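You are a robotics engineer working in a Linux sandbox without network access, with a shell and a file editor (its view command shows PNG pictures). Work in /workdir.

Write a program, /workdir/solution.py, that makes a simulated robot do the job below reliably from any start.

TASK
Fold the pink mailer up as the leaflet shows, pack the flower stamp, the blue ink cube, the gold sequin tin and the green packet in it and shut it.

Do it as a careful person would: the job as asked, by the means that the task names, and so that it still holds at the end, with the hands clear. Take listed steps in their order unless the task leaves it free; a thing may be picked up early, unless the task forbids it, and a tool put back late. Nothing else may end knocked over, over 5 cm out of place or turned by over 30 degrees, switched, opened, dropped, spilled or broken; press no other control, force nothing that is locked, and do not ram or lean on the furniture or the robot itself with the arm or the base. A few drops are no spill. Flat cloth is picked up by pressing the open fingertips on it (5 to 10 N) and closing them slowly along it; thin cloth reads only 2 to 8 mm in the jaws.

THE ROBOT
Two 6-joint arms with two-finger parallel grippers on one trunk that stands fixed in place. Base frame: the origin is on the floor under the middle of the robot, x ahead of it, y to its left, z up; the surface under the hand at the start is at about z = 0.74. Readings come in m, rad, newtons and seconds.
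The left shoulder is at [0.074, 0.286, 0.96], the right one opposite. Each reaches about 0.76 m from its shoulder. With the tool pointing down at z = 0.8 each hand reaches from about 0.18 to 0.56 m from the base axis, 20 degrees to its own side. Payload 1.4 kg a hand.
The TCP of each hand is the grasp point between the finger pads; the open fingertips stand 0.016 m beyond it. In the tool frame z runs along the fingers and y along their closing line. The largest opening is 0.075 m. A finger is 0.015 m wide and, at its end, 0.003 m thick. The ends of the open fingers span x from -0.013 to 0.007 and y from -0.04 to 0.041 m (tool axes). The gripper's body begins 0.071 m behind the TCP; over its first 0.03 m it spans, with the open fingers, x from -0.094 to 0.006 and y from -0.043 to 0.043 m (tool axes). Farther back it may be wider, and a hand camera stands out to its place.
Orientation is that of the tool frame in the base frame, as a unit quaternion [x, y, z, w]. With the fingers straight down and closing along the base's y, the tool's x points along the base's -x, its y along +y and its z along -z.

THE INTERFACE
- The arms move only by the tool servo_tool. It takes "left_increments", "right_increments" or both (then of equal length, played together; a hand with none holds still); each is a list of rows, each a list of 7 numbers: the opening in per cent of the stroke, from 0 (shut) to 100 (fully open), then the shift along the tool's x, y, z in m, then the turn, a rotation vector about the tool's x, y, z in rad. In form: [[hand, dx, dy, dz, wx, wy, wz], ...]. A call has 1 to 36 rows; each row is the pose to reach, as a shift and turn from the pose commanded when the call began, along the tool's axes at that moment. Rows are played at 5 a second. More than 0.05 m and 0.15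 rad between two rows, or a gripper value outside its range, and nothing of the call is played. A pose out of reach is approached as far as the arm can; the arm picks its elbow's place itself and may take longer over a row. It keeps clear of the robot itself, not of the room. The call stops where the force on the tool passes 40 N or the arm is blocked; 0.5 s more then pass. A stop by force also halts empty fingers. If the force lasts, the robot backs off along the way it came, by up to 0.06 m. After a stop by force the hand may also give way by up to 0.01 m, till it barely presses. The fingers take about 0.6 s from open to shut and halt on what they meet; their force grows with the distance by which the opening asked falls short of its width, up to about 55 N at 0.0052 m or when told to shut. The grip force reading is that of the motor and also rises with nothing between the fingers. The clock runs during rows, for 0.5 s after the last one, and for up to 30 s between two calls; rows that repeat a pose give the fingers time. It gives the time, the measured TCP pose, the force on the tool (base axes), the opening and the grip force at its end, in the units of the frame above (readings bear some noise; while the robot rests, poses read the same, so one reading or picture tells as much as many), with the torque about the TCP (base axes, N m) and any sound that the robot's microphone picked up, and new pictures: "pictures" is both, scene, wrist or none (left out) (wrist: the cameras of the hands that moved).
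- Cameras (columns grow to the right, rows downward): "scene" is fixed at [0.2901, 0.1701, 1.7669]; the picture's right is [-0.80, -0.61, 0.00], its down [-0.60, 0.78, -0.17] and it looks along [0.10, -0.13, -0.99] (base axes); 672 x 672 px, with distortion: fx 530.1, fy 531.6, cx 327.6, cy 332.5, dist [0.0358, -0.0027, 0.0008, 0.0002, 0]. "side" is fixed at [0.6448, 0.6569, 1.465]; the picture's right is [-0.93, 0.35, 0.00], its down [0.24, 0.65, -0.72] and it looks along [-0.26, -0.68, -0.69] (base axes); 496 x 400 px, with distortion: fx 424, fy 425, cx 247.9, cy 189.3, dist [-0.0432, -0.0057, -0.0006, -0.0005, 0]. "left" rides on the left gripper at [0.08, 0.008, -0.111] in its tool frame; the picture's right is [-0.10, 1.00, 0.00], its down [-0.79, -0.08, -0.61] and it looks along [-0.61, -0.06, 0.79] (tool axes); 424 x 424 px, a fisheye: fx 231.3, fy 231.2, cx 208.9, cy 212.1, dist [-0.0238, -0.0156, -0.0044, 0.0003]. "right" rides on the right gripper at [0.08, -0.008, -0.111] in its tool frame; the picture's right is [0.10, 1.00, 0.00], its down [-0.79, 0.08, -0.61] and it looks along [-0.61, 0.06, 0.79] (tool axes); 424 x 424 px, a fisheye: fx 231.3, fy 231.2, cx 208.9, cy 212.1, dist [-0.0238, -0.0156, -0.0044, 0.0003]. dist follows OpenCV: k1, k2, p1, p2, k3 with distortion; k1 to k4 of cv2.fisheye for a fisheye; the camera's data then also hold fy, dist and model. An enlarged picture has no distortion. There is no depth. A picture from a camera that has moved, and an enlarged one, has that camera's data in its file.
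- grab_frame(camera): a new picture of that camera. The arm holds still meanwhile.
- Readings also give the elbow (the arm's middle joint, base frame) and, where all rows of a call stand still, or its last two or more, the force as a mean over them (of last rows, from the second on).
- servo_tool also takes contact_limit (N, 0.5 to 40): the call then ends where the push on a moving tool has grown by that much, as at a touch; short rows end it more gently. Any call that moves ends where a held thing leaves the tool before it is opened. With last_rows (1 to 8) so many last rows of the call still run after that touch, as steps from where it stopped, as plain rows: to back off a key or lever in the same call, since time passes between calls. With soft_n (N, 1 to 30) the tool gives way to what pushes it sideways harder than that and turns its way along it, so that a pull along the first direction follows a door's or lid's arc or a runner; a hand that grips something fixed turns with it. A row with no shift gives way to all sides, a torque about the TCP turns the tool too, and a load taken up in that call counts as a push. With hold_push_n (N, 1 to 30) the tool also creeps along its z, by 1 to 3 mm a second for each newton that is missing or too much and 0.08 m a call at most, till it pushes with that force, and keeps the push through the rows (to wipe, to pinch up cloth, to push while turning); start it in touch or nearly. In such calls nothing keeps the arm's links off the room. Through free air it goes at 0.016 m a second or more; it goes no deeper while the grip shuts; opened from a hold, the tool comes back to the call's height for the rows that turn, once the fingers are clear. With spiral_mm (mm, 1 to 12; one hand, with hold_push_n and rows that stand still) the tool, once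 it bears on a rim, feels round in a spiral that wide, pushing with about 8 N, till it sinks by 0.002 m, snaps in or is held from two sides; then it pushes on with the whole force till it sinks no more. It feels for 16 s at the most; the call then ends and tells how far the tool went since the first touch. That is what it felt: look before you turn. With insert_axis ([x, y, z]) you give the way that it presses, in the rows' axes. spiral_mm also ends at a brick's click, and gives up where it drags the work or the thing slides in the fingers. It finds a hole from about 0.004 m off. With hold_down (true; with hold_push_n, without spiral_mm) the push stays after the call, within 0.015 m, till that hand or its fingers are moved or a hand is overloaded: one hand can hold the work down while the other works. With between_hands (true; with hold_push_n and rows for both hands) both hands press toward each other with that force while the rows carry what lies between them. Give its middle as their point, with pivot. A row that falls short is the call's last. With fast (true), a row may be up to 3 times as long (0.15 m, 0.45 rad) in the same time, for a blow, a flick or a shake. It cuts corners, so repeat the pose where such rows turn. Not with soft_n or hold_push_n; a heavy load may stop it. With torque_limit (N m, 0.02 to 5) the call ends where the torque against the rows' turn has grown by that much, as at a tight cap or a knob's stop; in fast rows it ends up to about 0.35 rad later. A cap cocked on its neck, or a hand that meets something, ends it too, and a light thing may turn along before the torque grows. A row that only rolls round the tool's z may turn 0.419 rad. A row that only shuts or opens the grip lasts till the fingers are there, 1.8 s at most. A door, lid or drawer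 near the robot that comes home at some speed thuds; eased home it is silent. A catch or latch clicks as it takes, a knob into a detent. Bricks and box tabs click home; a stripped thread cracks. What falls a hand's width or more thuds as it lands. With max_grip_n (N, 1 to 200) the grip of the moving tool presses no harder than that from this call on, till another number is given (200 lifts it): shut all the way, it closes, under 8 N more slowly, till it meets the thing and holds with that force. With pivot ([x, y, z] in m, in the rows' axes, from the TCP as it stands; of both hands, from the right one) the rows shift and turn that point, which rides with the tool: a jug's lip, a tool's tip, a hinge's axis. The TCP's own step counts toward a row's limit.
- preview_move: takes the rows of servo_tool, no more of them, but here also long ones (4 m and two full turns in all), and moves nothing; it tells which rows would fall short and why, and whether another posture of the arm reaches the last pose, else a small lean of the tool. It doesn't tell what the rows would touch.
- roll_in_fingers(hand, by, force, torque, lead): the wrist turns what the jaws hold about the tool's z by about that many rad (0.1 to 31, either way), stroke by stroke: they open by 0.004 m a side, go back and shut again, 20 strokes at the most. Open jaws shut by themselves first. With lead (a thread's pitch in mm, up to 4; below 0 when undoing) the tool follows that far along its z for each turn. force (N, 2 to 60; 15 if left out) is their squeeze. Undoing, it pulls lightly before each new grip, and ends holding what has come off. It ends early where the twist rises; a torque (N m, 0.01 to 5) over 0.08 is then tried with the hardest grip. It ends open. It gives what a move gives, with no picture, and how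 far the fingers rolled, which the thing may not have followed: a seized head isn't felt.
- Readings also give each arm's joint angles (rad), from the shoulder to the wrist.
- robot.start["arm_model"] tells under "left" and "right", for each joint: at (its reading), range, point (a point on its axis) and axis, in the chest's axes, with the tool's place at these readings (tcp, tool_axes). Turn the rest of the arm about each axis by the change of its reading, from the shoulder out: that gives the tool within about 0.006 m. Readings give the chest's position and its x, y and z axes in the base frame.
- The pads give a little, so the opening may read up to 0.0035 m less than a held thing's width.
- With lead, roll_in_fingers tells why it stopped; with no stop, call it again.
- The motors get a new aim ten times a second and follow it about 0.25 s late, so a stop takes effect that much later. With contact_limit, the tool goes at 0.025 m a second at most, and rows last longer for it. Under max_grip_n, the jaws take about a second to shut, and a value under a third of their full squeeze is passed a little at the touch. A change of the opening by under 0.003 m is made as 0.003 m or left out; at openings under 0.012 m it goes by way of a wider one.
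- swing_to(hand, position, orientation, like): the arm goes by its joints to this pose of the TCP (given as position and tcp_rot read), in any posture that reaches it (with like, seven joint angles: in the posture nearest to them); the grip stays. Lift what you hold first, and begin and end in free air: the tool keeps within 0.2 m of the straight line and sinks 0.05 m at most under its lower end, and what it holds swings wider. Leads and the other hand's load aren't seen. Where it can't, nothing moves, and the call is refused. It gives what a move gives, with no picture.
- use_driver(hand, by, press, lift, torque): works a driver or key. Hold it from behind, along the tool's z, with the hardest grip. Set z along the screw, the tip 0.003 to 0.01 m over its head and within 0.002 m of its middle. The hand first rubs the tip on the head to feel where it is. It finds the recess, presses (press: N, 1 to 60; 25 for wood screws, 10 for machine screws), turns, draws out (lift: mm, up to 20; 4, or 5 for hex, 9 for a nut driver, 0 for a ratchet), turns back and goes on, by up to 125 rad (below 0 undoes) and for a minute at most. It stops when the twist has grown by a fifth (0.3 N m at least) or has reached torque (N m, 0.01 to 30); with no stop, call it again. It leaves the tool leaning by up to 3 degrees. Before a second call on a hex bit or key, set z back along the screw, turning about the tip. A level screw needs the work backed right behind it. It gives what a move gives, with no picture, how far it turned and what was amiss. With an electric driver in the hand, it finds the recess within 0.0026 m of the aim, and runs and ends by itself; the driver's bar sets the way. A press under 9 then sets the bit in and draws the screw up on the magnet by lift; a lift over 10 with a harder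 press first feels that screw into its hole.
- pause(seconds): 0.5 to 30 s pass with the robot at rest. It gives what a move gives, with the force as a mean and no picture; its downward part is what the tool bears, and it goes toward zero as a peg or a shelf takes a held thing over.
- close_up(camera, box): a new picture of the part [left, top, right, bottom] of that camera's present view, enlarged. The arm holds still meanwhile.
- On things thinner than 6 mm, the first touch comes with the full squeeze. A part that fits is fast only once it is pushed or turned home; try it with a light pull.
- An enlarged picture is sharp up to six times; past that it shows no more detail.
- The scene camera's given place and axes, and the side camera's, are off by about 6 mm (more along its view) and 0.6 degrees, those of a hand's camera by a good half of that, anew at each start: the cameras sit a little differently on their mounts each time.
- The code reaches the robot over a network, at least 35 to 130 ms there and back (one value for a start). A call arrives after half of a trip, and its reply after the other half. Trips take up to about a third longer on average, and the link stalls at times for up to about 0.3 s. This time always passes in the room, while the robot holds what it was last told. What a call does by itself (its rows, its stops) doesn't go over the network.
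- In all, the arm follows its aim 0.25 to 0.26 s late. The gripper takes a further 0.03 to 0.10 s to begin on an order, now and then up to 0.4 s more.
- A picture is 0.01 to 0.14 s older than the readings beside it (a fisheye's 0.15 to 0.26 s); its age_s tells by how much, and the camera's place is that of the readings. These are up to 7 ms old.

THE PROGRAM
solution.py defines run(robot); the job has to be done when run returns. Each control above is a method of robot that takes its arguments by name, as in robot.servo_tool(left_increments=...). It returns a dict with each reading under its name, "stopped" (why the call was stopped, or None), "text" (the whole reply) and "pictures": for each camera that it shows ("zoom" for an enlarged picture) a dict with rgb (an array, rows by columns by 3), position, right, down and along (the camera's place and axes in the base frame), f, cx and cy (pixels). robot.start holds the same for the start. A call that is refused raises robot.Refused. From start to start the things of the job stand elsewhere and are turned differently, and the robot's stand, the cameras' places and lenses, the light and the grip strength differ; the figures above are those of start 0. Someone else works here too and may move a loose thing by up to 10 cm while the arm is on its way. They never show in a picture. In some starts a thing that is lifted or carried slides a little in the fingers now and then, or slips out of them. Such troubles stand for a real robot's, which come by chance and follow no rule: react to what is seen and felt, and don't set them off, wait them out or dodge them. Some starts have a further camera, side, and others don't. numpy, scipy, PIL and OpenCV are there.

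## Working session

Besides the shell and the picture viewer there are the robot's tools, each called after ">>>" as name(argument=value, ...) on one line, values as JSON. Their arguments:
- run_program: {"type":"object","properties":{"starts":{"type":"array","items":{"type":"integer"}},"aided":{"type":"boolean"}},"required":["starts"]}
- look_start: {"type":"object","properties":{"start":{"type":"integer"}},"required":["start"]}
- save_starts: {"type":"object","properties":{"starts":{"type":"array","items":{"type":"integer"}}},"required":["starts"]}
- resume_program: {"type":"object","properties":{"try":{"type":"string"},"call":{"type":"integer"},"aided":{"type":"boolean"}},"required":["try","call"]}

Start 0 reads:
t: 0.0
left_position: [0.2669, 0.0617, 1.0102]
left_tcp_rot: [0.001, 1.0, 0.002, 0.002]
left_contact_force: [-0.2, -0.4, 0.5]
left_torque: [0.04, 0.02, 0.03]
left_finger_gap: 0.0751
left_grasp_force: 0.1
left_joint angles: [0.763, 0.295, 0.0, 1.365, 1.482, 1.574, 0.761]
left_elbow: [0.1301, 0.2329, 1.213]
right_position: [0.3287, -0.2166, 0.9532]
right_tcp_rot: [-0.001, 1.0, 0.001, -0.003]
right_contact_force: [0.1, 0.5, -0.4]
right_torque: [0.01, 0.0, -0.03]
right_finger_gap: 0.0751
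right_grasp_force: 0.0
right_joint angles: [0.258, 0.206, 0.0, 1.705, 1.236, 1.567, 0.257]
right_elbow: [0.1308, -0.281, 1.218]
chest position: [-0.0, -0.0002, 0.9599]
chest axes: [[1.0, 0.0, 0.0], [0.0, 1.0, 0.0], [0.0, 0.0, 1.0]]
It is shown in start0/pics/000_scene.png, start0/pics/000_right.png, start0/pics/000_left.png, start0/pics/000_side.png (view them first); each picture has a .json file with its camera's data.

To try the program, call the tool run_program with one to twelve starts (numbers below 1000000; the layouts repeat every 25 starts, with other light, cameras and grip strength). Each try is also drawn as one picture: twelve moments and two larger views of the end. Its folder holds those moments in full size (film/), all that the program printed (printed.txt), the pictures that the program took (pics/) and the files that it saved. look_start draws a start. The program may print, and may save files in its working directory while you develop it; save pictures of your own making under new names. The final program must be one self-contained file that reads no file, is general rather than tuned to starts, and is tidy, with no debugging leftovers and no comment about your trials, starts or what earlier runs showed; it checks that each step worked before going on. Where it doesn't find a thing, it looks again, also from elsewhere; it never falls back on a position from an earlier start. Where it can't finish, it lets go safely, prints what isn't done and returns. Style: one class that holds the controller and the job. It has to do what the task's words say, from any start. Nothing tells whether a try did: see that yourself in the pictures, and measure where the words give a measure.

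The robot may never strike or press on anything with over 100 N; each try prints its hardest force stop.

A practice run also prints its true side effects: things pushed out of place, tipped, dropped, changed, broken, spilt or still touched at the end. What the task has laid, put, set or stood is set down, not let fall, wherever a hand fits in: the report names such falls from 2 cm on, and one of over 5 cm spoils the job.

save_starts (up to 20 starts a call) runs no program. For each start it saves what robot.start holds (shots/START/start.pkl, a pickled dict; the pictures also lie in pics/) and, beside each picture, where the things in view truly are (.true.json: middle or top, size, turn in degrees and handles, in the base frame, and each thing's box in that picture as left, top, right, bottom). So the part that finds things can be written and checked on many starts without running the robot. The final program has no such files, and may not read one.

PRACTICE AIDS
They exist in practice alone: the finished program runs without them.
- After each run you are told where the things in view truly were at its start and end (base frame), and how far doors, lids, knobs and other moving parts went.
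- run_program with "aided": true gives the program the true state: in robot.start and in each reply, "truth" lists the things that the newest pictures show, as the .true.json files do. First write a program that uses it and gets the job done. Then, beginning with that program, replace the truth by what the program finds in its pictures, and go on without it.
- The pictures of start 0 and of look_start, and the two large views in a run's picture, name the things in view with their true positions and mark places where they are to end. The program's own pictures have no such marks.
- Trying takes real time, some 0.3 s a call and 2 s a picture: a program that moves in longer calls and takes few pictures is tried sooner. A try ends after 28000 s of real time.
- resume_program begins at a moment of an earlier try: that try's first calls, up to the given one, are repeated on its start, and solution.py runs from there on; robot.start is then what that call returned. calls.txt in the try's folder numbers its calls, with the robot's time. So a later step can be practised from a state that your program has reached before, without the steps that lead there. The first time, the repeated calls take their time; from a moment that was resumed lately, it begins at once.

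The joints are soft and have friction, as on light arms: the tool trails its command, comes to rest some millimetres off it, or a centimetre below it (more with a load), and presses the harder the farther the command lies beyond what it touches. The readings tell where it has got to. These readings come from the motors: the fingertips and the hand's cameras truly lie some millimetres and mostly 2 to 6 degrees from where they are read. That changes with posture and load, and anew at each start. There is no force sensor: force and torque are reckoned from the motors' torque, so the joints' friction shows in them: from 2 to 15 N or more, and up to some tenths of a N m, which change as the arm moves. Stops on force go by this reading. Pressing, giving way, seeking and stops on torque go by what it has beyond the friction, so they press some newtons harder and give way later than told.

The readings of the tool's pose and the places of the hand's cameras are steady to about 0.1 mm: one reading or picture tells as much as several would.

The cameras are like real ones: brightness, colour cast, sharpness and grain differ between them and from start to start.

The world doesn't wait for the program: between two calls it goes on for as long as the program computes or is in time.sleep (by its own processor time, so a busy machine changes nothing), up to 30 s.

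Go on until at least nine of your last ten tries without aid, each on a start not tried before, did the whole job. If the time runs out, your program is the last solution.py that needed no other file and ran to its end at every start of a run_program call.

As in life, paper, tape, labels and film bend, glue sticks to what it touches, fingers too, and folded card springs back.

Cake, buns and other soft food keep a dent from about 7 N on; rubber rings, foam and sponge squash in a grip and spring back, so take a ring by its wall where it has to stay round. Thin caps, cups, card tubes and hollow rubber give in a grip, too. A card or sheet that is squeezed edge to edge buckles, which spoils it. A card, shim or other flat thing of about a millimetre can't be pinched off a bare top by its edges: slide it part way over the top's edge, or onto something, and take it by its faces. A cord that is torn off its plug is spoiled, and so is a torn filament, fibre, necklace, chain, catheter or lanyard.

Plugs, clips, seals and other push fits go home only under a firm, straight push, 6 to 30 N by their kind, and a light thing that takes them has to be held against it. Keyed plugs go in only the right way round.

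```bash
cd /workdir; ls -laR . | head -50; nproc; free -g; python3 -c "import numpy, scipy, cv2, PIL; print(numpy.__version__, scipy.__version__, cv2.__version__, PIL.__version__)"; python3 --version
```

```text
.:
total 16
drwxr-xr-x  4 agent agent 4096 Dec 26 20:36 .
drwxr-xr-x 22 root  root  4096 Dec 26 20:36 ..
drwxr-xr-x  2 agent agent 4096 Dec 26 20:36 pics
drwxr-xr-x  3 agent agent 4096 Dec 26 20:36 start0

./pics:
total 8
drwxr-xr-x 2 agent agent 4096 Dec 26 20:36 .
drwxr-xr-x 4 agent agent 4096 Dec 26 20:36 ..

./start0:
total 12
drwxr-xr-x 3 agent agent 4096 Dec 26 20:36 .
drwxr-xr-x 4 agent agent 4096 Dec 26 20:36 ..
drwxr-xr-x 2 agent agent 4096 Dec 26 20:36 pics

./start0/pics:
total 1348
drwxr-xr-x 2 agent agent   4096 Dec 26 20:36 .
drwxr-xr-x 3 agent agent   4096 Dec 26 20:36 ..
-rw-r--r-- 1 agent agent    273 Jan  1  1970 000_left.json
-rw-r--r-- 1 agent agent 244337 Jan  1  1970 000_left.png
-rw-r--r-- 1 agent agent    273 Jan  1  1970 000_right.json
-rw-r--r-- 1 agent agent 265807 Jan  1  1970 000_right.png
-rw-r--r-- 1 agent agent    277 Jan  1  1970 000_scene.json
-rw-r--r-- 1 agent agent 569582 Jan  1  1970 000_scene.png
-rw-r--r-- 1 agent agent    277 Jan  1  1970 000_side.json
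-rw-r--r-- 1 agent agent 266776 Jan  1  1970 000_side.png
2
               total        used        free      shared  buff/cache   available
Mem:               3           0           3           0           0           3
Swap:              0           0           0
2.3.5 1.16.1 4.12.0 12.3.0
Python 3.13.15
```

View /workdir/start0/pics/000_scene.png

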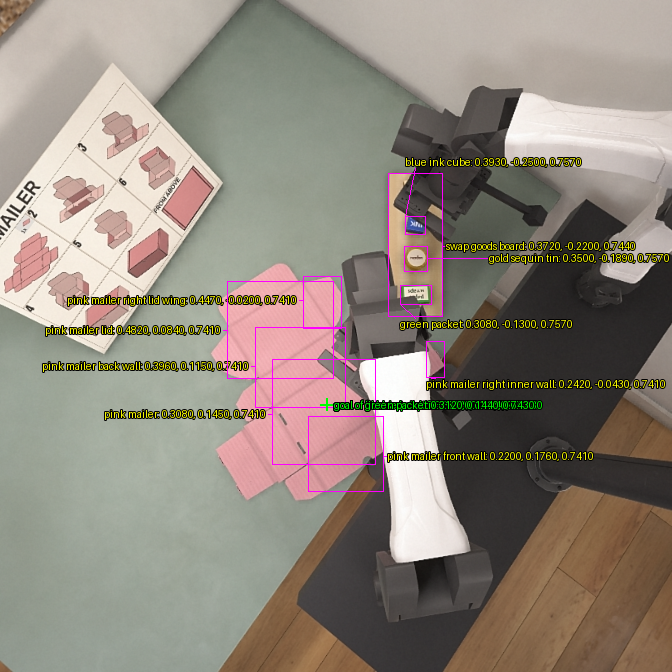

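View /workdir/start0/pics/000_right.png

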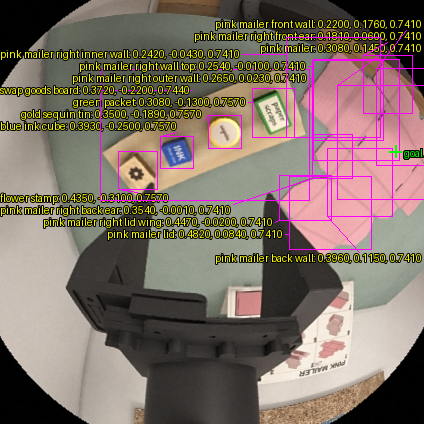

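View /workdir/start0/pics/000_left.png

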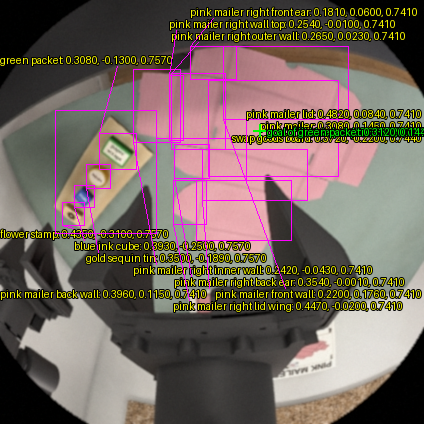

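View /workdir/start0/pics/000_side.png

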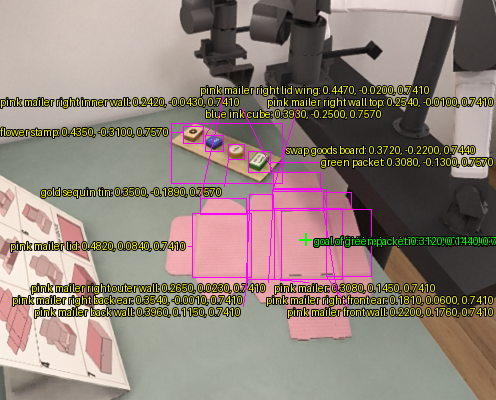

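>>> save_starts(starts=[0,1,2,3,4,5,6,7,8,9,10,11,12,13,14,15,16,17,18,19])

```text
shots/0: start.pkl, pics/000_scene.true.json, pics/000_right.true.json, pics/000_left.true.json, pics/000_side.true.json
shots/1: start.pkl, pics/000_scene.true.json, pics/000_right.true.json, pics/000_left.true.json, pics/000_side.true.json
shots/2: start.pkl, pics/000_scene.true.json, pics/000_right.true.json, pics/000_left.true.json, pics/000_side.true.json
shots/3: start.pkl, pics/000_scene.true.json, pics/000_right.true.json, pics/000_left.true.json, pics/000_side.true.json
shots/4: start.pkl, pics/000_scene.true.json, pics/000_right.true.json, pics/000_left.true.json, pics/000_side.true.json
shots/5: start.pkl, pics/000_scene.true.json, pics/000_right.true.json, pics/000_left.true.json, pics/000_side.true.json
shots/6: start.pkl, pics/000_scene.true.json, pics/000_right.true.json, pics/000_left.true.json, pics/000_side.true.json
shots/7: start.pkl, pics/000_scene.true.json, pics/000_right.true.json, pics/000_left.true.json, pics/000_side.true.json
shots/8: start.pkl, pics/000_scene.true.json, pics/000_right.true.json, pics/000_left.true.json, pics/000_side.true.json
shots/9: start.pkl, pics/000_scene.true.json, pics/000_right.true.json, pics/000_left.true.json, pics/000_side.true.json
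shots/10: start.pkl, pics/000_scene.true.json, pics/000_right.true.json, pics/000_left.true.json, pics/000_side.true.json
shots/11: start.pkl, pics/000_scene.true.json, pics/000_right.true.json, pics/000_left.true.json, pics/000_side.true.json
shots/12: start.pkl, pics/000_scene.true.json, pics/000_right.true.json, pics/000_left.true.json, pics/000_side.true.json
shots/13: start.pkl, pics/000_scene.true.json, pics/000_right.true.json, pics/000_left.true.json, pics/000_side.true.json
shots/14: start.pkl, pics/000_scene.true.json, pics/000_right.true.json, pics/000_left.true.json, pics/000_side.true.json
shots/15: start.pkl, pics/000_scene.true.json, pics/000_right.true.json, pics/000_left.true.json, pics/000_side.true.json
shots/16: start.pkl, pics/000_scene.true.json, pics/000_right.true.json, pics/000_left.true.json, pics/000_side.true.json
shots/17: start.pkl, pics/000_scene.true.json, pics/000_right.true.json, pics/000_left.true.json, pics/000_side.true.json
shots/18: start.pkl, pics/000_scene.true.json, pics/000_right.true.json, pics/000_left.true.json, pics/000_side.true.json
shots/19: start.pkl, pics/000_scene.true.json, pics/000_right.true.json, pics/000_left.true.json, pics/000_side.true.json
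```

```bash
cd /workdir; cat start0/pics/*.json; ls -R shots | head -40
```

```text
{"position": [0.186, 0.07, 1.1218], "right": [0.0996, 0.995, 0.0032], "down": [0.7843, -0.0806, 0.6152], "along": [0.6123, -0.0588, -0.7884], "f": 231.3, "cx": 208.9, "cy": 212.1, "fy": 231.2, "dist": [-0.0238, -0.0156, -0.0044, 0.0003], "model": "fisheye", "age_s": 0.177}{"position": [0.2492, -0.2249, 1.0647], "right": [-0.1, 0.995, 0.0017], "down": [0.7896, 0.0783, 0.6087], "along": [0.6055, 0.0622, -0.7934], "f": 231.3, "cx": 208.9, "cy": 212.1, "fy": 231.2, "dist": [-0.0238, -0.0156, -0.0044, 0.0003], "model": "fisheye", "age_s": 0.186}{"position": [0.2901, 0.1701, 1.7669], "right": [-0.7957, -0.6057, 0.0], "down": [-0.5971, 0.7843, -0.1685], "along": [0.1021, -0.1341, -0.9857], "f": 530.1, "cx": 327.6, "cy": 332.5, "fy": 531.6, "dist": [0.0358, -0.0027, 0.0008, 0.0002, 0], "model": "radial", "age_s": 0.069}{"position": [0.6448, 0.6569, 1.465], "right": [-0.9349, 0.3548, 0.0], "down": [0.245, 0.6456, -0.7233], "along": [-0.2566, -0.6763, -0.6905], "f": 424.0, "cx": 247.9, "cy": 189.3, "fy": 425.0, "dist": [-0.0432, -0.0057, -0.0006, -0.0005, 0], "model": "radial", "age_s": 0.087}shots:
0
1
10
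11
12
13
14
15
16
17
18
19
2
3
4
5
6
7
8
9

shots/0:
pics
start.pkl

shots/0/pics:
000_left.json
000_left.png
000_left.true.json
000_right.json
000_right.png
000_right.true.json
000_scene.json
000_scene.png
000_scene.true.json
000_side.json
000_side.png
000_side.true.json
```

```bash
cd /workdir; python3 -c "
import json,pickle
d=json.load(open('shots/0/pics/000_scene.true.json'))
print(json.dumps(d,indent=0)[:200])
for k in (d if isinstance(d,list) else d.get('things',d)): print(k)
s=pickle.load(open('shots/0/start.pkl','rb'))
for k,v in s.items():
    if k!='pictures': print(k, v)
for k,v in s['pictures'].items(): print(k, {a:(b if a!='rgb' else b.shape) for a,b in v.items()})
"; cat shots/0/pics/000_side.true.json
```

```text
{
"time_s": 0.0,
"things": [
{
"name": "pink mailer",
"centre": [
0.308,
0.145,
0.741
],
"size": [
0.196,
0.123,
0.003
],
"yaw": -109.0,
"tilt": 0,
"foot_top_z": [
0.74,
0.743
],
"box": [
272,
359,
37
{'name': 'pink mailer', 'centre': [0.308, 0.145, 0.741], 'size': [0.196, 0.123, 0.003], 'yaw': -109.0, 'tilt': 0, 'foot_top_z': [0.74, 0.743], 'box': [272, 359, 375, 464]}
{'name': 'flower stamp', 'centre': [0.435, -0.31, 0.757], 'size': [0.05, 0.036, 0.017], 'yaw': 41.0, 'tilt': 0, 'foot_top_z': [0.749, 0.766]}
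{'name': 'pink mailer inside', 'top': [0.312, 0.144, 0.743], 'size': [0.152, 0.096], 'yaw': -109.0}
{'name': 'blue ink cube', 'centre': [0.393, -0.25, 0.757], 'size': [0.036, 0.036, 0.017], 'yaw': 27.0, 'tilt': 0, 'foot_top_z': [0.749, 0.766], 'box': [405, 216, 425, 234]}
{'name': 'gold sequin tin', 'centre': [0.35, -0.189, 0.757], 'size': [0.046, 0.046, 0.017], 'yaw': 35.0, 'tilt': 0, 'foot_top_z': [0.749, 0.766], 'box': [404, 246, 427, 271]}
{'name': 'green packet', 'centre': [0.308, -0.13, 0.757], 'size': [0.054, 0.036, 0.016], 'yaw': 39.0, 'tilt': 0, 'foot_top_z': [0.749, 0.765], 'box': [400, 285, 431, 304]}
{'name': 'swap goods board', 'centre': [0.372, -0.22, 0.744], 'size': [0.11, 0.3, 0.009], 'yaw': 35.0, 'tilt': 0, 'foot_top_z': [0.74, 0.749], 'box': [388, 173, 442, 316]}
{'name': 'pink mailer right outer wall', 'centre': [0.265, 0.023, 0.741], 'moves': 'turns', 'axis': [-0.94, 0.33, 0.0], 'pivot': [0.276, 0.052, 0.741], 'now': 0.0, 'shut_open': [90.0, 0.0]}
{'name': 'pink mailer right wall top', 'centre': [0.254, -0.01, 0.741], 'moves': 'turns', 'axis': [-0.94, 0.33, 0.0], 'pivot': [0.255, -0.007, 0.741], 'now': 0.0, 'shut_open': [90.0, 0.0]}
{'name': 'pink mailer right front ear', 'centre': [0.181, 0.06, 0.741], 'handles': [[0.178, 0.038, 0.741]], 'moves': 'turns', 'axis': [-0.94, 0.33, 0.0], 'pivot': [0.188, 0.087, 0.741], 'now': -0.0, 'shut_open': [90.0, 0.0]}
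{'name': 'pink mailer right inner wall', 'centre': [0.242, -0.043, 0.741], 'handles': [[0.235, -0.065, 0.741]], 'moves': 'turns', 'axis': [-0.94, 0.33, 0.0], 'pivot': [0.253, -0.013, 0.741], 'now': 0.0, 'shut_open': [90.0, 0.0], 'box': [426, 341, 444, 377]}
{'name': 'pink mailer right back ear', 'centre': [0.354, -0.001, 0.741], 'handles': [[0.343, -0.02, 0.741]], 'moves': 'turns', 'axis': [-0.94, 0.33, 0.0], 'pivot': [0.365, 0.025, 0.741], 'now': 0.0, 'shut_open': [90.0, 0.0]}
{'name': 'pink mailer front wall', 'centre': [0.22, 0.176, 0.741], 'moves': 'turns', 'axis': [0.33, 0.94, 0.0], 'pivot': [0.25, 0.166, 0.741], 'now': 0.0, 'shut_open': [90.0, 0.0], 'box': [308, 416, 383, 491]}
{'name': 'pink mailer back wall', 'centre': [0.396, 0.115, 0.741], 'moves': 'turns', 'axis': [-0.33, -0.94, 0.0], 'pivot': [0.366, 0.125, 0.741], 'now': -0.0, 'shut_open': [90.0, 0.0], 'box': [255, 327, 345, 407]}
{'name': 'pink mailer right lid wing', 'centre': [0.447, -0.02, 0.741], 'handles': [[0.451, -0.046, 0.741]], 'moves': 'turns', 'axis': [-0.94, 0.33, 0.0], 'pivot': [0.452, 0.003, 0.741], 'now': 0.0, 'shut_open': [90.0, 0.0], 'box': [303, 276, 341, 328]}
{'name': 'pink mailer lid', 'centre': [0.482, 0.084, 0.741], 'moves': 'turns', 'axis': [-0.33, -0.94, 0.0], 'pivot': [0.426, 0.104, 0.741], 'now': -0.0, 'shut_open': [90.0, 0.0], 'box': [227, 281, 333, 378]}
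stopped None
text t: 0.0
left_position: [0.2669, 0.0617, 1.0102]
left_tcp_rot: [0.001, 1.0, 0.002, 0.002]
left_contact_force: [-0.2, -0.4, 0.5]
left_torque: [0.04, 0.02, 0.03]
left_finger_gap: 0.0751
left_grasp_force: 0.1
left_joint angles: [0.763, 0.295, 0.0, 1.365, 1.482, 1.574, 0.761]
left_elbow: [0.1301, 0.2329, 1.213]
right_position: [0.3287, -0.2166, 0.9532]
right_tcp_rot: [-0.001, 1.0, 0.001, -0.003]
right_contact_force: [0.1, 0.5, -0.4]
right_torque: [0.01, 0.0, -0.03]
right_finger_gap: 0.0751
right_grasp_force: 0.0
right_joint angles: [0.258, 0.206, 0.0, 1.705, 1.236, 1.567, 0.257]
right_elbow: [0.1308, -0.281, 1.218]
chest position: [-0.0, -0.0002, 0.9599]
chest axes: [[1.0, 0.0, 0.0], [0.0, 1.0, 0.0], [0.0, 0.0, 1.0]]
t 0.0
left_position [0.2669, 0.0617, 1.0102]
left_tcp_rot [0.001, 1.0, 0.002, 0.002]
left_contact_force [-0.2, -0.4, 0.5]
left_torque [0.04, 0.02, 0.03]
left_finger_gap 0.0751
left_grasp_force 0.1
left_joint angles [0.763, 0.295, 0.0, 1.365, 1.482, 1.574, 0.761]
left_elbow [0.1301, 0.2329, 1.213]
right_position [0.3287, -0.2166, 0.9532]
right_tcp_rot [-0.001, 1.0, 0.001, -0.003]
right_contact_force [0.1, 0.5, -0.4]
right_torque [0.01, 0.0, -0.03]
right_finger_gap 0.0751
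right_grasp_force 0.0
right_joint angles [0.258, 0.206, 0.0, 1.705, 1.236, 1.567, 0.257]
right_elbow [0.1308, -0.281, 1.218]
chest position [-0.0, -0.0002, 0.9599]
chest axes [[1.0, 0.0, 0.0], [0.0, 1.0, 0.0], [0.0, 0.0, 1.0]]
arm_model {'left': {'at': [0.76253, 0.29444, 0.0, 1.36485, 1.48196, 1.57499, 0.76027], 'range': [[-2.58309, 3.01942], [-1.53589, 2.05949], [0.0, 0.0], [0.03491, 3.05433], [-1.53589, 1.53589], [0.03491, 3.10669], [-2.05949, 2.05949]], 'point': [[0.06, 0.3, -0.0409], [0.0744, 0.2862, 0.0], [0.0744, 0.2862, 0.0], [0.1298, 0.2333, 0.2526], [0.3101, 0.061, 0.2908], [0.3387, 0.0337, 0.2168], [0.3103, 0.0611, 0.1815]], 'axis': [[0.0, 0.0, -1.0], [0.6908, 0.7231, 0.0], [0.0, 0.0, 0.0], [0.6908, 0.7231, 0.0], [0.6908, 0.7231, 0.0], [0.7231, -0.6908, 0.0004], [-0.0031, -0.0027, 1.0]], 'slides': [False, False, False, False, False, False, False], 'tcp': [0.2667, 0.0616, 0.0503], 'tool_axes': [[-1.0, 0.0023, -0.0031], [0.0023, 1.0, 0.0027], [0.0031, 0.0027, -1.0]]}, 'right': {'at': [0.25901, 0.20577, 0.0, 1.70554, 1.23534, 1.56818, 0.25639], 'range': [[-2.58309, 3.01942], [-1.53589, 2.05949], [0.0, 0.0], [0.03491, 3.05433], [-1.53589, 1.53589], [0.03491, 3.10669], [-2.05949, 2.05949]], 'point': [[0.06, -0.3, -0.0409], [0.0793, -0.2949, 0.0], [0.0793, -0.2949, 0.0], [0.1315, -0.281, 0.2584], [0.3741, -0.2167, 0.2332], [0.4119, -0.2067, 0.159], [0.3735, -0.2168, 0.1239]], 'axis': [[0.0, 0.0, 1.0], [-0.2562, 0.9666, 0.0], [0.0, 0.0, 0.0], [-0.2562, 0.9666, 0.0], [-0.2562, 0.9666, 0.0], [-0.9666, -0.2562, 0.005], [-0.0055, 0.0013, -1.0]], 'slides': [False, False, False, False, False, False, False], 'tcp': [0.3288, -0.2168, -0.0069], 'tool_axes': [[-1.0, -0.0026, 0.0055], [-0.0026, 1.0, 0.0013], [-0.0055, 0.0013, -1.0]]}}
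scene {'position': array([0.2901, 0.1701, 1.7669]), 'right': array([-0.7957, -0.6057,  0.    ]), 'down': array([-0.5971,  0.7843, -0.1685]), 'along': array([ 0.1021, -0.1341, -0.9857]), 'f': 530.1, 'cx': 327.6, 'cy': 332.5, 'fy': 531.6, 'dist': array([ 0.0358, -0.0027,  0.0008,  0.0002,  0.    ]), 'model': 'radial', 'age_s': 0.069, 'rgb': (672, 672, 3)}
right {'position': array([ 0.2492, -0.2249,  1.0647]), 'right': array([-0.1   ,  0.995 ,  0.0017]), 'down': array([0.7896, 0.0783, 0.6087]), 'along': array([ 0.6055,  0.0622, -0.7934]), 'f': 231.3, 'cx': 208.9, 'cy': 212.1, 'fy': 231.2, 'dist': array([-0.0238, -0.0156, -0.0044,  0.0003]), 'model': 'fisheye', 'age_s': 0.186, 'rgb': (424, 424, 3)}
left {'position': array([0.186 , 0.07  , 1.1218]), 'right': array([0.0996, 0.995 , 0.0032]), 'down': array([ 0.7843, -0.0806,  0.6152]), 'along': array([ 0.6123, -0.0588, -0.7884]), 'f': 231.3, 'cx': 208.9, 'cy': 212.1, 'fy': 231.2, 'dist': array([-0.0238, -0.0156, -0.0044,  0.0003]), 'model': 'fisheye', 'age_s': 0.177, 'rgb': (424, 424, 3)}
side {'position': array([0.6448, 0.6569, 1.465 ]), 'right': array([-0.9349,  0.3548,  0.    ]), 'down': array([ 0.245 ,  0.6456, -0.7233]), 'along': array([-0.2566, -0.6763, -0.6905]), 'f': 424.0, 'cx': 247.9, 'cy': 189.3, 'fy': 425.0, 'dist': array([-0.0432, -0.0057, -0.0006, -0.0005,  0.    ]), 'model': 'radial', 'age_s': 0.087, 'rgb': (400, 496, 3)}
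{"time_s": 0.0, "things": [{"name": "pink mailer", "centre": [0.308, 0.145, 0.741], "size": [0.196, 0.123, 0.003], "yaw": -109.0, "tilt": 0, "foot_top_z": [0.74, 0.743], "box": [274, 208, 342, 279]}, {"name": "flower stamp", "centre": [0.435, -0.31, 0.757], "size": [0.05, 0.036, 0.017], "yaw": 41.0, "tilt": 0, "foot_top_z": [0.749, 0.766], "box": [183, 126, 203, 143]}, {"name": "pink mailer inside", "top": [0.312, 0.144, 0.743], "size": [0.152, 0.096], "yaw": -109.0}, {"name": "blue ink cube", "centre": [0.393, -0.25, 0.757], "size": [0.036, 0.036, 0.017], "yaw": 27.0, "tilt": 0, "foot_top_z": [0.749, 0.766], "box": [205, 135, 223, 151]}, {"name": "gold sequin tin", "centre": [0.35, -0.189, 0.757], "size": [0.046, 0.046, 0.017], "yaw": 35.0, "tilt": 0, "foot_top_z": [0.749, 0.766], "box": [228, 144, 244, 159]}, {"name": "green packet", "centre": [0.308, -0.13, 0.757], "size": [0.054, 0.036, 0.016], "yaw": 39.0, "tilt": 0, "foot_top_z": [0.749, 0.765], "box": [248, 151, 270, 172]}, {"name": "swap goods board", "centre": [0.372, -0.22, 0.744], "size": [0.11, 0.3, 0.009], "yaw": 35.0, "tilt": 0, "foot_top_z": [0.74, 0.749], "box": [171, 123, 282, 183]}, {"name": "pink mailer right outer wall", "centre": [0.265, 0.023, 0.741], "moves": "turns", "axis": [-0.94, 0.33, 0.0], "pivot": [0.276, 0.052, 0.741], "now": 0.0, "shut_open": [90.0, 0.0], "box": [272, 189, 326, 210]}, {"name": "pink mailer right wall top", "centre": [0.254, -0.01, 0.741], "moves": "turns", "axis": [-0.94, 0.33, 0.0], "pivot": [0.255, -0.007, 0.741], "now": 0.0, "shut_open": [90.0, 0.0], "box": [273, 188, 321, 191]}, {"name": "pink mailer right front ear", "centre": [0.181, 0.06, 0.741], "handles": [[0.178, 0.038, 0.741]], "moves": "turns", "axis": [-0.94, 0.33, 0.0], "pivot": [0.188, 0.087, 0.741], "now":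 -0.0, "shut_open": [90.0, 0.0], "box": [323, 192, 351, 209]}, {"name": "pink mailer right inner wall", "centre": [0.242, -0.043, 0.741], "handles": [[0.235, -0.065, 0.741]], "moves": "turns", "axis": [-0.94, 0.33, 0.0], "pivot": [0.253, -0.013, 0.741], "now": 0.0, "shut_open": [90.0, 0.0], "box": [273, 172, 320, 189]}, {"name": "pink mailer right back ear", "centre": [0.354, -0.001, 0.741], "handles": [[0.343, -0.02, 0.741]], "moves": "turns", "axis": [-0.94, 0.33, 0.0], "pivot": [0.365, 0.025, 0.741], "now": 0.0, "shut_open": [90.0, 0.0], "box": [249, 194, 273, 210]}, {"name": "pink mailer front wall", "centre": [0.22, 0.176, 0.741], "moves": "turns", "axis": [0.33, 0.94, 0.0], "pivot": [0.25, 0.166, 0.741], "now": 0.0, "shut_open": [90.0, 0.0], "box": [326, 209, 371, 276]}, {"name": "pink mailer back wall", "centre": [0.396, 0.115, 0.741], "moves": "turns", "axis": [-0.33, -0.94, 0.0], "pivot": [0.366, 0.125, 0.741], "now": -0.0, "shut_open": [90.0, 0.0], "box": [247, 210, 281, 279]}, {"name": "pink mailer right lid wing", "centre": [0.447, -0.02, 0.741], "handles": [[0.451, -0.046, 0.741]], "moves": "turns", "axis": [-0.94, 0.33, 0.0], "pivot": [0.452, 0.003, 0.741], "now": 0.0, "shut_open": [90.0, 0.0], "box": [200, 198, 246, 214]}, {"name": "pink mailer lid", "centre": [0.482, 0.084, 0.741], "moves": "turns", "axis": [-0.33, -0.94, 0.0], "pivot": [0.426, 0.104, 0.741], "now": -0.0, "shut_open": [90.0, 0.0], "box": [192, 213, 251, 277]}]}
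```

View /workdir/shots/0/pics/000_scene.png

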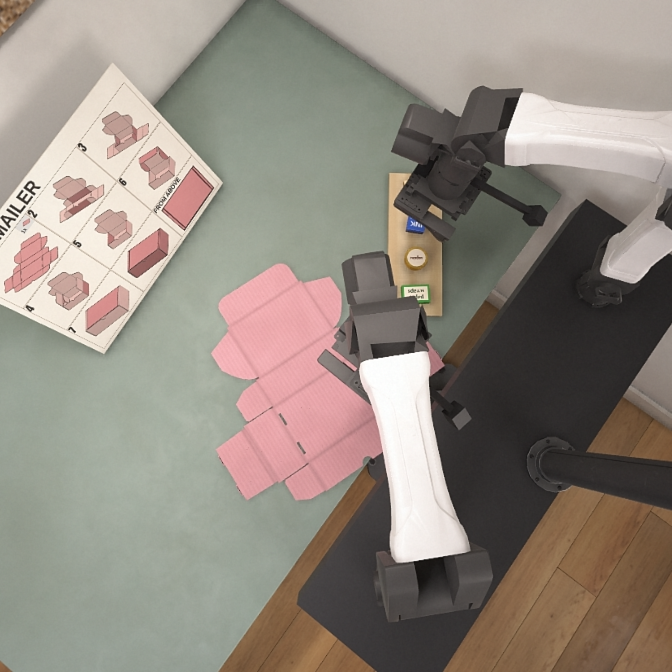

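>>> save_starts(starts=[20,21,22,23,24])

```text
shots/20: start.pkl, pics/000_scene.true.json, pics/000_right.true.json, pics/000_left.true.json, pics/000_side.true.json
shots/21: start.pkl, pics/000_scene.true.json, pics/000_right.true.json, pics/000_left.true.json, pics/000_side.true.json
shots/22: start.pkl, pics/000_scene.true.json, pics/000_right.true.json, pics/000_left.true.json, pics/000_side.true.json
shots/23: start.pkl, pics/000_scene.true.json, pics/000_right.true.json, pics/000_left.true.json, pics/000_side.true.json
shots/24: start.pkl, pics/000_scene.true.json, pics/000_right.true.json, pics/000_left.true.json, pics/000_side.true.json
```

```bash
cd /workdir; mkdir -p v; cat > /tmp/m.py <<'E'
import json,pickle,numpy as np
from PIL import Image, ImageDraw
for part in range(3):
    W=Image.new('RGB',(3*560,3*560))
    for i in range(9):
        s=part*9+i
        if s>24: break
        im=Image.open(f'shots/{s}/pics/000_scene.png').resize((560,560)); ImageDraw.Draw(im).text((5,5),str(s),fill=(255,0,0))
        W.paste(im,(i%3*560,i//3*560))
    W.save(f'v/all{part}.png')
for s in range(25):
    d=json.load(open(f'shots/{s}/pics/000_scene.true.json'))['things']
    st=pickle.load(open(f'shots/{s}/start.pkl','rb'))
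    t={k['name']:k for k in d}
    print(s,list(st['pictures']),st['chest position'],st['left_position'],st['right_position'],st['pictures']['scene']['position'])
    for n in t:
        if 'moves' not in t[n]: print('    ',n,t[n].get('centre',t[n].get('top')),t[n]['size'],t[n]['yaw'])
E
python3 /tmp/m.py
```

```text
0 ['scene', 'right', 'left', 'side'] [-0.0, -0.0002, 0.9599] [0.2669, 0.0617, 1.0102] [0.3287, -0.2166, 0.9532] [0.2901 0.1701 1.7669]
     pink mailer [0.308, 0.145, 0.741] [0.196, 0.123, 0.003] -109.0
     flower stamp [0.435, -0.31, 0.757] [0.05, 0.036, 0.017] 41.0
     pink mailer inside [0.312, 0.144, 0.743] [0.152, 0.096] -109.0
     blue ink cube [0.393, -0.25, 0.757] [0.036, 0.036, 0.017] 27.0
     gold sequin tin [0.35, -0.189, 0.757] [0.046, 0.046, 0.017] 35.0
     green packet [0.308, -0.13, 0.757] [0.054, 0.036, 0.016] 39.0
     swap goods board [0.372, -0.22, 0.744] [0.11, 0.3, 0.009] 35.0
1 ['scene', 'right', 'left', 'side'] [0.0, -0.0001, 0.9599] [0.2728, 0.019, 0.9526] [0.3737, -0.27, 0.9528] [0.2394 0.1358 1.7835]
     pink mailer [0.326, 0.139, 0.741] [0.196, 0.123, 0.003] -107.0
     flower stamp [0.449, -0.343, 0.757] [0.05, 0.036, 0.017] 68.0
     pink mailer inside [0.33, 0.138, 0.743] [0.152, 0.096] -107.0
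     blue ink cube [0.385, -0.309, 0.757] [0.036, 0.036, 0.017] 54.0
     gold sequin tin [0.32, -0.274, 0.757] [0.046, 0.046, 0.017] 62.0
     green packet [0.255, -0.239, 0.757] [0.054, 0.036, 0.016] 66.0
     swap goods board [0.352, -0.291, 0.744] [0.11, 0.3, 0.009] 62.0
2 ['scene', 'right', 'left', 'side'] [-0.0001, 0.0001, 0.96] [0.3126, 0.1182, 0.9527] [0.3353, -0.2089, 0.9528] [0.2718 0.3107 1.738 ]
     pink mailer [0.369, 0.15, 0.741] [0.196, 0.123, 0.003] -109.0
     flower stamp [0.366, -0.232, 0.757] [0.05, 0.036, 0.017] -55.0
     pink mailer inside [0.373, 0.149, 0.743] [0.152, 0.096] -109.0
     blue ink cube [0.43, -0.197, 0.757] [0.036, 0.036, 0.017] -69.0
     gold sequin tin [0.495, -0.161, 0.757] [0.046, 0.046, 0.017] -61.0
     green packet [0.559, -0.126, 0.757] [0.054, 0.036, 0.016] -57.0
     swap goods board [0.462, -0.179, 0.744] [0.11, 0.3, 0.009] -61.0
3 ['scene', 'right', 'left', 'side'] [-0.0001, -0.0, 0.9601] [0.3184, 0.0999, 0.9529] [0.3162, -0.1098, 0.9737] [0.3068 0.2331 1.803 ]
     pink mailer [0.431, 0.226, 0.741] [0.196, 0.123, 0.003] -117.0
     flower stamp [0.371, -0.163, 0.757] [0.05, 0.036, 0.017] -94.0
     pink mailer inside [0.434, 0.224, 0.743] [0.152, 0.096] -117.0
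     blue ink cube [0.442, -0.176, 0.757] [0.036, 0.036, 0.017] -108.0
     gold sequin tin [0.515, -0.19, 0.757] [0.046, 0.046, 0.017] -100.0
     green packet [0.587, -0.203, 0.757] [0.054, 0.036, 0.016] -96.0
     swap goods board [0.479, -0.183, 0.744] [0.11, 0.3, 0.009] -100.0
4 ['scene', 'right', 'left', 'side'] [0.0001, 0.0, 0.96] [0.3093, 0.1289, 0.9528] [0.302, -0.1417, 1.0162] [0.2296 0.3044 1.7747]
     pink mailer [0.417, 0.217, 0.741] [0.196, 0.123, 0.003] -103.0
     flower stamp [0.313, -0.145, 0.757] [0.05, 0.036, 0.017] -92.0
     pink mailer inside [0.421, 0.216, 0.743] [0.152, 0.096] -103.0
     blue ink cube [0.385, -0.155, 0.757] [0.036, 0.036, 0.017] -106.0
     gold sequin tin [0.458, -0.165, 0.757] [0.046, 0.046, 0.017] -98.0
     green packet [0.531, -0.175, 0.757] [0.054, 0.036, 0.016] -94.0
     swap goods board [0.422, -0.16, 0.744] [0.11, 0.3, 0.009] -98.0
5 ['scene', 'right', 'left', 'side'] [0.0001, -0.0001, 0.9599] [0.3096, 0.1253, 0.9931] [0.3615, -0.1578, 0.9529] [0.5275 0.3131 2.1498]
     pink mailer [0.323, 0.194, 0.741] [0.196, 0.123, 0.003] -99.0
     flower stamp [0.503, -0.335, 0.757] [0.05, 0.036, 0.017] 8.0
     pink mailer inside [0.327, 0.194, 0.743] [0.152, 0.096] -99.0
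     blue ink cube [0.502, -0.262, 0.757] [0.036, 0.036, 0.017] -6.0
     gold sequin tin [0.5, -0.188, 0.757] [0.046, 0.046, 0.017] 2.0
     green packet [0.498, -0.115, 0.757] [0.054, 0.036, 0.016] 6.0
     swap goods board [0.501, -0.225, 0.744] [0.11, 0.3, 0.009] 2.0
6 ['scene', 'right', 'left', 'side'] [-0.0001, 0.0001, 0.9601] [0.272, 0.033, 0.9977] [0.2719, -0.2864, 0.9529] [0.3124 0.2349 1.7536]
     pink mailer [0.415, 0.061, 0.741] [0.196, 0.123, 0.003] -68.0
     flower stamp [0.378, -0.246, 0.757] [0.05, 0.036, 0.017] -126.0
     pink mailer inside [0.418, 0.062, 0.743] [0.152, 0.096] -68.0
     blue ink cube [0.433, -0.294, 0.757] [0.036, 0.036, 0.017] -140.0
     gold sequin tin [0.488, -0.343, 0.757] [0.046, 0.046, 0.017] -132.0
     green packet [0.543, -0.392, 0.757] [0.054, 0.036, 0.016] -128.0
     swap goods board [0.461, -0.319, 0.744] [0.11, 0.3, 0.009] -132.0
7 ['scene', 'right', 'left', 'side'] [-0.0001, -0.0001, 0.9599] [0.272, 0.033, 0.9527] [0.2887, -0.3198, 1.0257] [0.7309 0.0328 2.1109]
     pink mailer [0.342, 0.081, 0.741] [0.196, 0.123, 0.003] -82.0
     flower stamp [0.481, -0.457, 0.757] [0.05, 0.036, 0.017] 6.0
     pink mailer inside [0.345, 0.082, 0.743] [0.152, 0.096] -82.0
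     blue ink cube [0.48, -0.384, 0.757] [0.036, 0.036, 0.017] -8.0
     gold sequin tin [0.48, -0.31, 0.757] [0.046, 0.046, 0.017] 0.0
     green packet [0.479, -0.237, 0.757] [0.054, 0.036, 0.016] 4.0
8 ['scene', 'right', 'left', 'side'] [0.0002, 0.0, 0.9599] [0.3184, 0.1031, 0.9531] [0.356, -0.1708, 0.953] [0.247  0.328  1.7466]
     pink mailer [0.396, 0.203, 0.741] [0.196, 0.123, 0.003] -73.0
     flower stamp [0.613, -0.247, 0.757] [0.05, 0.036, 0.017] 75.0
     pink mailer inside [0.4, 0.204, 0.743] [0.152, 0.096] -73.0
     blue ink cube [0.545, -0.22, 0.757] [0.036, 0.036, 0.017] 61.0
     gold sequin tin [0.476, -0.193, 0.757] [0.046, 0.046, 0.017] 69.0
     green packet [0.408, -0.166, 0.757] [0.054, 0.036, 0.016] 73.0
     swap goods board [0.51, -0.206, 0.744] [0.11, 0.3, 0.009] 69.0
9 ['scene', 'right', 'left', 'side'] [0.0002, 0.0, 0.9601] [0.2639, 0.0709, 0.9749] [0.3005, -0.1453, 1.0138] [0.2611 0.1668 1.7601]
     pink mailer [0.374, 0.173, 0.741] [0.196, 0.123, 0.003] -92.0
     flower stamp [0.409, -0.306, 0.757] [0.05, 0.036, 0.017] -50.0
     pink mailer inside [0.378, 0.173, 0.743] [0.152, 0.096] -92.0
     blue ink cube [0.469, -0.265, 0.757] [0.036, 0.036, 0.017] -64.0
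     gold sequin tin [0.531, -0.223, 0.757] [0.046, 0.046, 0.017] -56.0
     green packet [0.591, -0.183, 0.757] [0.054, 0.036, 0.016] -52.0
     swap goods board [0.5, -0.244, 0.744] [0.11, 0.3, 0.009] -56.0
10 ['scene', 'right', 'left', 'side'] [-0.0, 0.0, 0.9598] [0.3158, 0.11, 0.9527] [0.3604, -0.1609, 0.953] [0.3044 0.3055 1.7934]
     pink mailer [0.414, 0.229, 0.741] [0.196, 0.123, 0.003] -67.0
     flower stamp [0.561, -0.329, 0.757] [0.05, 0.036, 0.017] 5.0
     pink mailer inside [0.418, 0.23, 0.743] [0.152, 0.096] -67.0
     blue ink cube [0.563, -0.256, 0.757] [0.036, 0.036, 0.017] -9.0
     gold sequin tin [0.564, -0.182, 0.757] [0.046, 0.046, 0.017] -1.0
     green packet [0.566, -0.109, 0.757] [0.054, 0.036, 0.016] 3.0
     swap goods board [0.563, -0.219, 0.744] [0.11, 0.3, 0.009] -1.0
11 ['scene', 'right', 'left', 'side'] [-0.0002, 0.0, 0.96] [0.3051, 0.1349, 0.9803] [0.2697, -0.4476, 0.9879] [ 0.2641 -0.2312  2.1673]
     pink mailer [0.331, 0.162, 0.741] [0.196, 0.123, 0.003] -76.0
     flower stamp [0.663, 0.039, 0.757] [0.05, 0.036, 0.017] 169.0
     pink mailer inside [0.335, 0.163, 0.743] [0.152, 0.096] -76.0
     blue ink cube [0.641, -0.031, 0.757] [0.036, 0.036, 0.017] 155.0
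     gold sequin tin [0.62, -0.102, 0.757] [0.046, 0.046, 0.017] 163.0
     green packet [0.598, -0.171, 0.757] [0.054, 0.036, 0.016] 167.0
12 ['scene', 'right', 'left', 'side'] [0.0001, 0.0001, 0.9601] [0.2715, 0.0351, 0.9976] [0.3161, -0.2882, 1.0233] [0.3971 0.2107 1.7216]
     pink mailer [0.445, 0.045, 0.741] [0.196, 0.123, 0.003] -89.0
     flower stamp [0.395, -0.292, 0.757] [0.05, 0.036, 0.017] -95.0
     pink mailer inside [0.449, 0.045, 0.743] [0.152, 0.096] -89.0
     blue ink cube [0.467, -0.305, 0.757] [0.036, 0.036, 0.017] -109.0
     gold sequin tin [0.54, -0.319, 0.757] [0.046, 0.046, 0.017] -101.0
     green packet [0.611, -0.332, 0.757] [0.054, 0.036, 0.016] -97.0
     swap goods board [0.503, -0.312, 0.744] [0.11, 0.3, 0.009] -101.0
13 ['scene', 'right', 'left', 'side'] [-0.0001, -0.0, 0.9601] [0.3211, 0.0957, 0.953] [0.2922, -0.1609, 1.0241] [0.3805 0.2747 1.7878]
     pink mailer [0.276, 0.149, 0.741] [0.196, 0.123, 0.003] -53.0
     flower stamp [0.475, -0.234, 0.757] [0.05, 0.036, 0.017] 94.0
     pink mailer inside [0.279, 0.151, 0.743] [0.152, 0.096] -53.0
     blue ink cube [0.402, -0.231, 0.757] [0.036, 0.036, 0.017] 80.0
     gold sequin tin [0.328, -0.229, 0.757] [0.046, 0.046, 0.017] 88.0
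     green packet [0.255, -0.226, 0.757] [0.054, 0.036, 0.016] 92.0
14 ['scene', 'right', 'left', 'side'] [-0.0001, 0.0001, 0.9601] [0.2574, 0.0879, 0.9981] [0.2874, -0.1695, 1.0066] [0.4859 0.1619 1.8429]
     pink mailer [0.345, 0.228, 0.741] [0.196, 0.123, 0.003] -73.0
     flower stamp [0.564, -0.272, 0.757] [0.05, 0.036, 0.017] 82.0
     pink mailer inside [0.349, 0.229, 0.743] [0.152, 0.096] -73.0
     blue ink cube [0.493, -0.255, 0.757] [0.036, 0.036, 0.017] 68.0
     gold sequin tin [0.421, -0.237, 0.757] [0.046, 0.046, 0.017] 76.0
     green packet [0.35, -0.22, 0.757] [0.054, 0.036, 0.016] 80.0
     swap goods board [0.457, -0.246, 0.744] [0.11, 0.3, 0.009] 76.0
15 ['scene', 'right', 'left', 'side'] [0.0, -0.0, 0.96] [0.3196, 0.0978, 0.9528] [0.338, -0.2035, 0.9527] [0.2841 0.3076 1.7502]
     pink mailer [0.353, 0.152, 0.741] [0.196, 0.123, 0.003] -74.0
     flower stamp [0.652, -0.231, 0.757] [0.05, 0.036, 0.017] 107.0
     pink mailer inside [0.357, 0.153, 0.743] [0.152, 0.096] -74.0
     blue ink cube [0.581, -0.245, 0.757] [0.036, 0.036, 0.017] 93.0
     gold sequin tin [0.508, -0.259, 0.757] [0.046, 0.046, 0.017] 101.0
     green packet [0.436, -0.273, 0.757] [0.054, 0.036, 0.016] 105.0
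16 ['scene', 'right', 'left', 'side'] [-0.0001, 0.0, 0.9599] [0.3062, 0.1323, 0.9529] [0.3598, -0.1632, 0.953] [ 0.2775 -0.0157  1.743 ]
     pink mailer [0.311, 0.08, 0.741] [0.196, 0.123, 0.003] -53.0
     flower stamp [0.539, -0.148, 0.757] [0.05, 0.036, 0.017] -19.0
     pink mailer inside [0.314, 0.082, 0.743] [0.152, 0.096] -53.0
     blue ink cube [0.57, -0.082, 0.757] [0.036, 0.036, 0.017] -33.0
     gold sequin tin [0.602, -0.015, 0.757] [0.046, 0.046, 0.017] -25.0
     green packet [0.633, 0.051, 0.757] [0.054, 0.036, 0.016] -21.0
17 ['scene', 'right', 'left', 'side'] [0.0, -0.0, 0.9599] [0.2724, 0.0261, 0.953] [0.3344, -0.2865, 1.0168] [0.3145 0.1642 1.781 ]
     pink mailer [0.418, 0.045, 0.741] [0.196, 0.123, 0.003] -100.0
     flower stamp [0.643, -0.295, 0.757] [0.05, 0.036, 0.017] 91.0
     pink mailer inside [0.422, 0.044, 0.743] [0.152, 0.096] -100.0
     blue ink cube [0.571, -0.289, 0.757] [0.036, 0.036, 0.017] 77.0
     gold sequin tin [0.497, -0.283, 0.757] [0.046, 0.046, 0.017] 85.0
     green packet [0.424, -0.277, 0.757] [0.054, 0.036, 0.016] 89.0
18 ['scene', 'right', 'left', 'side'] [0.0003, -0.0001, 0.96] [0.2707, 0.0355, 0.9896] [0.2898, -0.1641, 1.0116] [0.4139 0.0514 1.7604]
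     pink mailer [0.406, 0.087, 0.741] [0.196, 0.123, 0.003] -104.0
     flower stamp [0.485, -0.135, 0.757] [0.05, 0.036, 0.017] -140.0
     pink mailer inside [0.41, 0.086, 0.743] [0.152, 0.096] -104.0
     blue ink cube [0.526, -0.195, 0.757] [0.036, 0.036, 0.017] -154.0
     gold sequin tin [0.568, -0.256, 0.757] [0.046, 0.046, 0.017] -146.0
     green packet [0.609, -0.316, 0.757] [0.054, 0.036, 0.016] -142.0
19 ['scene', 'right', 'left', 'side'] [0.0, -0.0001, 0.96] [0.325, 0.0779, 0.9529] [0.2953, -0.1554, 1.0247] [0.2842 0.1891 1.8213]
     pink mailer [0.386, 0.206, 0.741] [0.196, 0.123, 0.003] -69.0
     flower stamp [0.436, -0.15, 0.757] [0.05, 0.036, 0.017] -137.0
     pink mailer inside [0.389, 0.208, 0.743] [0.152, 0.096] -69.0
     blue ink cube [0.48, -0.209, 0.757] [0.036, 0.036, 0.017] -151.0
     gold sequin tin [0.525, -0.268, 0.757] [0.046, 0.046, 0.017] -143.0
     green packet [0.569, -0.326, 0.757] [0.054, 0.036, 0.016] -139.0
20 ['scene', 'right', 'left', 'side'] [0.0, 0.0002, 0.96] [0.2681, 0.0559, 0.9528] [0.3167, -0.2352, 1.0281] [0.2012 0.2834 1.7556]
     pink mailer [0.394, 0.186, 0.741] [0.196, 0.123, 0.003] -63.0
     flower stamp [0.416, -0.323, 0.757] [0.05, 0.036, 0.017] 40.0
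     pink mailer inside [0.397, 0.188, 0.743] [0.152, 0.096] -63.0
     blue ink cube [0.376, -0.262, 0.757] [0.036, 0.036, 0.017] 26.0
     gold sequin tin [0.335, -0.201, 0.757] [0.046, 0.046, 0.017] 34.0
     green packet [0.294, -0.14, 0.757] [0.054, 0.036, 0.016] 38.0
     swap goods board [0.355, -0.231, 0.744] [0.11, 0.3, 0.009] 34.0
21 ['scene', 'right', 'left', 'side'] [0.0001, -0.0002, 0.9598] [0.2679, 0.0555, 0.9525] [0.3223, -0.2283, 0.9793] [0.3689 0.124  1.8559]
     pink mailer [0.281, 0.224, 0.741] [0.196, 0.123, 0.003] -58.0
     flower stamp [0.259, -0.343, 0.757] [0.05, 0.036, 0.017] -11.0
     pink mailer inside [0.284, 0.226, 0.743] [0.152, 0.096] -58.0
     blue ink cube [0.28, -0.273, 0.757] [0.036, 0.036, 0.017] -25.0
     gold sequin tin [0.302, -0.202, 0.757] [0.046, 0.046, 0.017] -17.0
     green packet [0.323, -0.132, 0.757] [0.054, 0.036, 0.016] -13.0
     swap goods board [0.291, -0.238, 0.744] [0.11, 0.3, 0.009] -17.0
22 ['scene', 'right', 'left', 'side'] [-0.0002, -0.0001, 0.96] [0.2673, 0.054, 0.9954] [0.3148, -0.2948, 0.9524] [0.5843 0.2115 1.7853]
     pink mailer [0.279, 0.158, 0.741] [0.196, 0.123, 0.003] -56.0
     flower stamp [0.436, -0.4, 0.757] [0.05, 0.036, 0.017] -6.0
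     pink mailer inside [0.282, 0.16, 0.743] [0.152, 0.096] -56.0
     blue ink cube [0.451, -0.329, 0.757] [0.036, 0.036, 0.017] -20.0
     gold sequin tin [0.466, -0.256, 0.757] [0.046, 0.046, 0.017] -12.0
     green packet [0.481, -0.185, 0.757] [0.054, 0.036, 0.016] -8.0
     swap goods board [0.458, -0.293, 0.744] [0.11, 0.3, 0.009] -12.0
23 ['scene', 'right', 'left', 'side'] [0.0, 0.0001, 0.96] [0.265, 0.0696, 0.9895] [0.2831, -0.1774, 1.0077] [0.2444 0.2639 1.8166]
     pink mailer [0.345, 0.214, 0.741] [0.196, 0.123, 0.003] -87.0
     flower stamp [0.494, -0.229, 0.757] [0.05, 0.036, 0.017] 104.0
     pink mailer inside [0.349, 0.214, 0.743] [0.152, 0.096] -87.0
     blue ink cube [0.422, -0.239, 0.757] [0.036, 0.036, 0.017] 90.0
     gold sequin tin [0.348, -0.249, 0.757] [0.046, 0.046, 0.017] 98.0
     green packet [0.276, -0.259, 0.757] [0.054, 0.036, 0.016] 102.0
     swap goods board [0.385, -0.244, 0.744] [0.11, 0.3, 0.009] 98.0
24 ['scene', 'right', 'left', 'side'] [-0.0001, 0.0001, 0.96] [0.2634, 0.0705, 0.9807] [0.3361, -0.207, 0.9525] [0.2482 0.2536 1.805 ]
     pink mailer [0.32, 0.188, 0.741] [0.196, 0.123, 0.003] -62.0
     flower stamp [0.379, -0.304, 0.757] [0.05, 0.036, 0.017] -47.0
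     pink mailer inside [0.324, 0.189, 0.743] [0.152, 0.096] -62.0
     blue ink cube [0.437, -0.261, 0.757] [0.036, 0.036, 0.017] -61.0
     gold sequin tin [0.497, -0.217, 0.757] [0.046, 0.046, 0.017] -53.0
     green packet [0.555, -0.173, 0.757] [0.054, 0.036, 0.016] -49.0
     swap goods board [0.467, -0.239, 0.744] [0.11, 0.3, 0.009] -53.0
```

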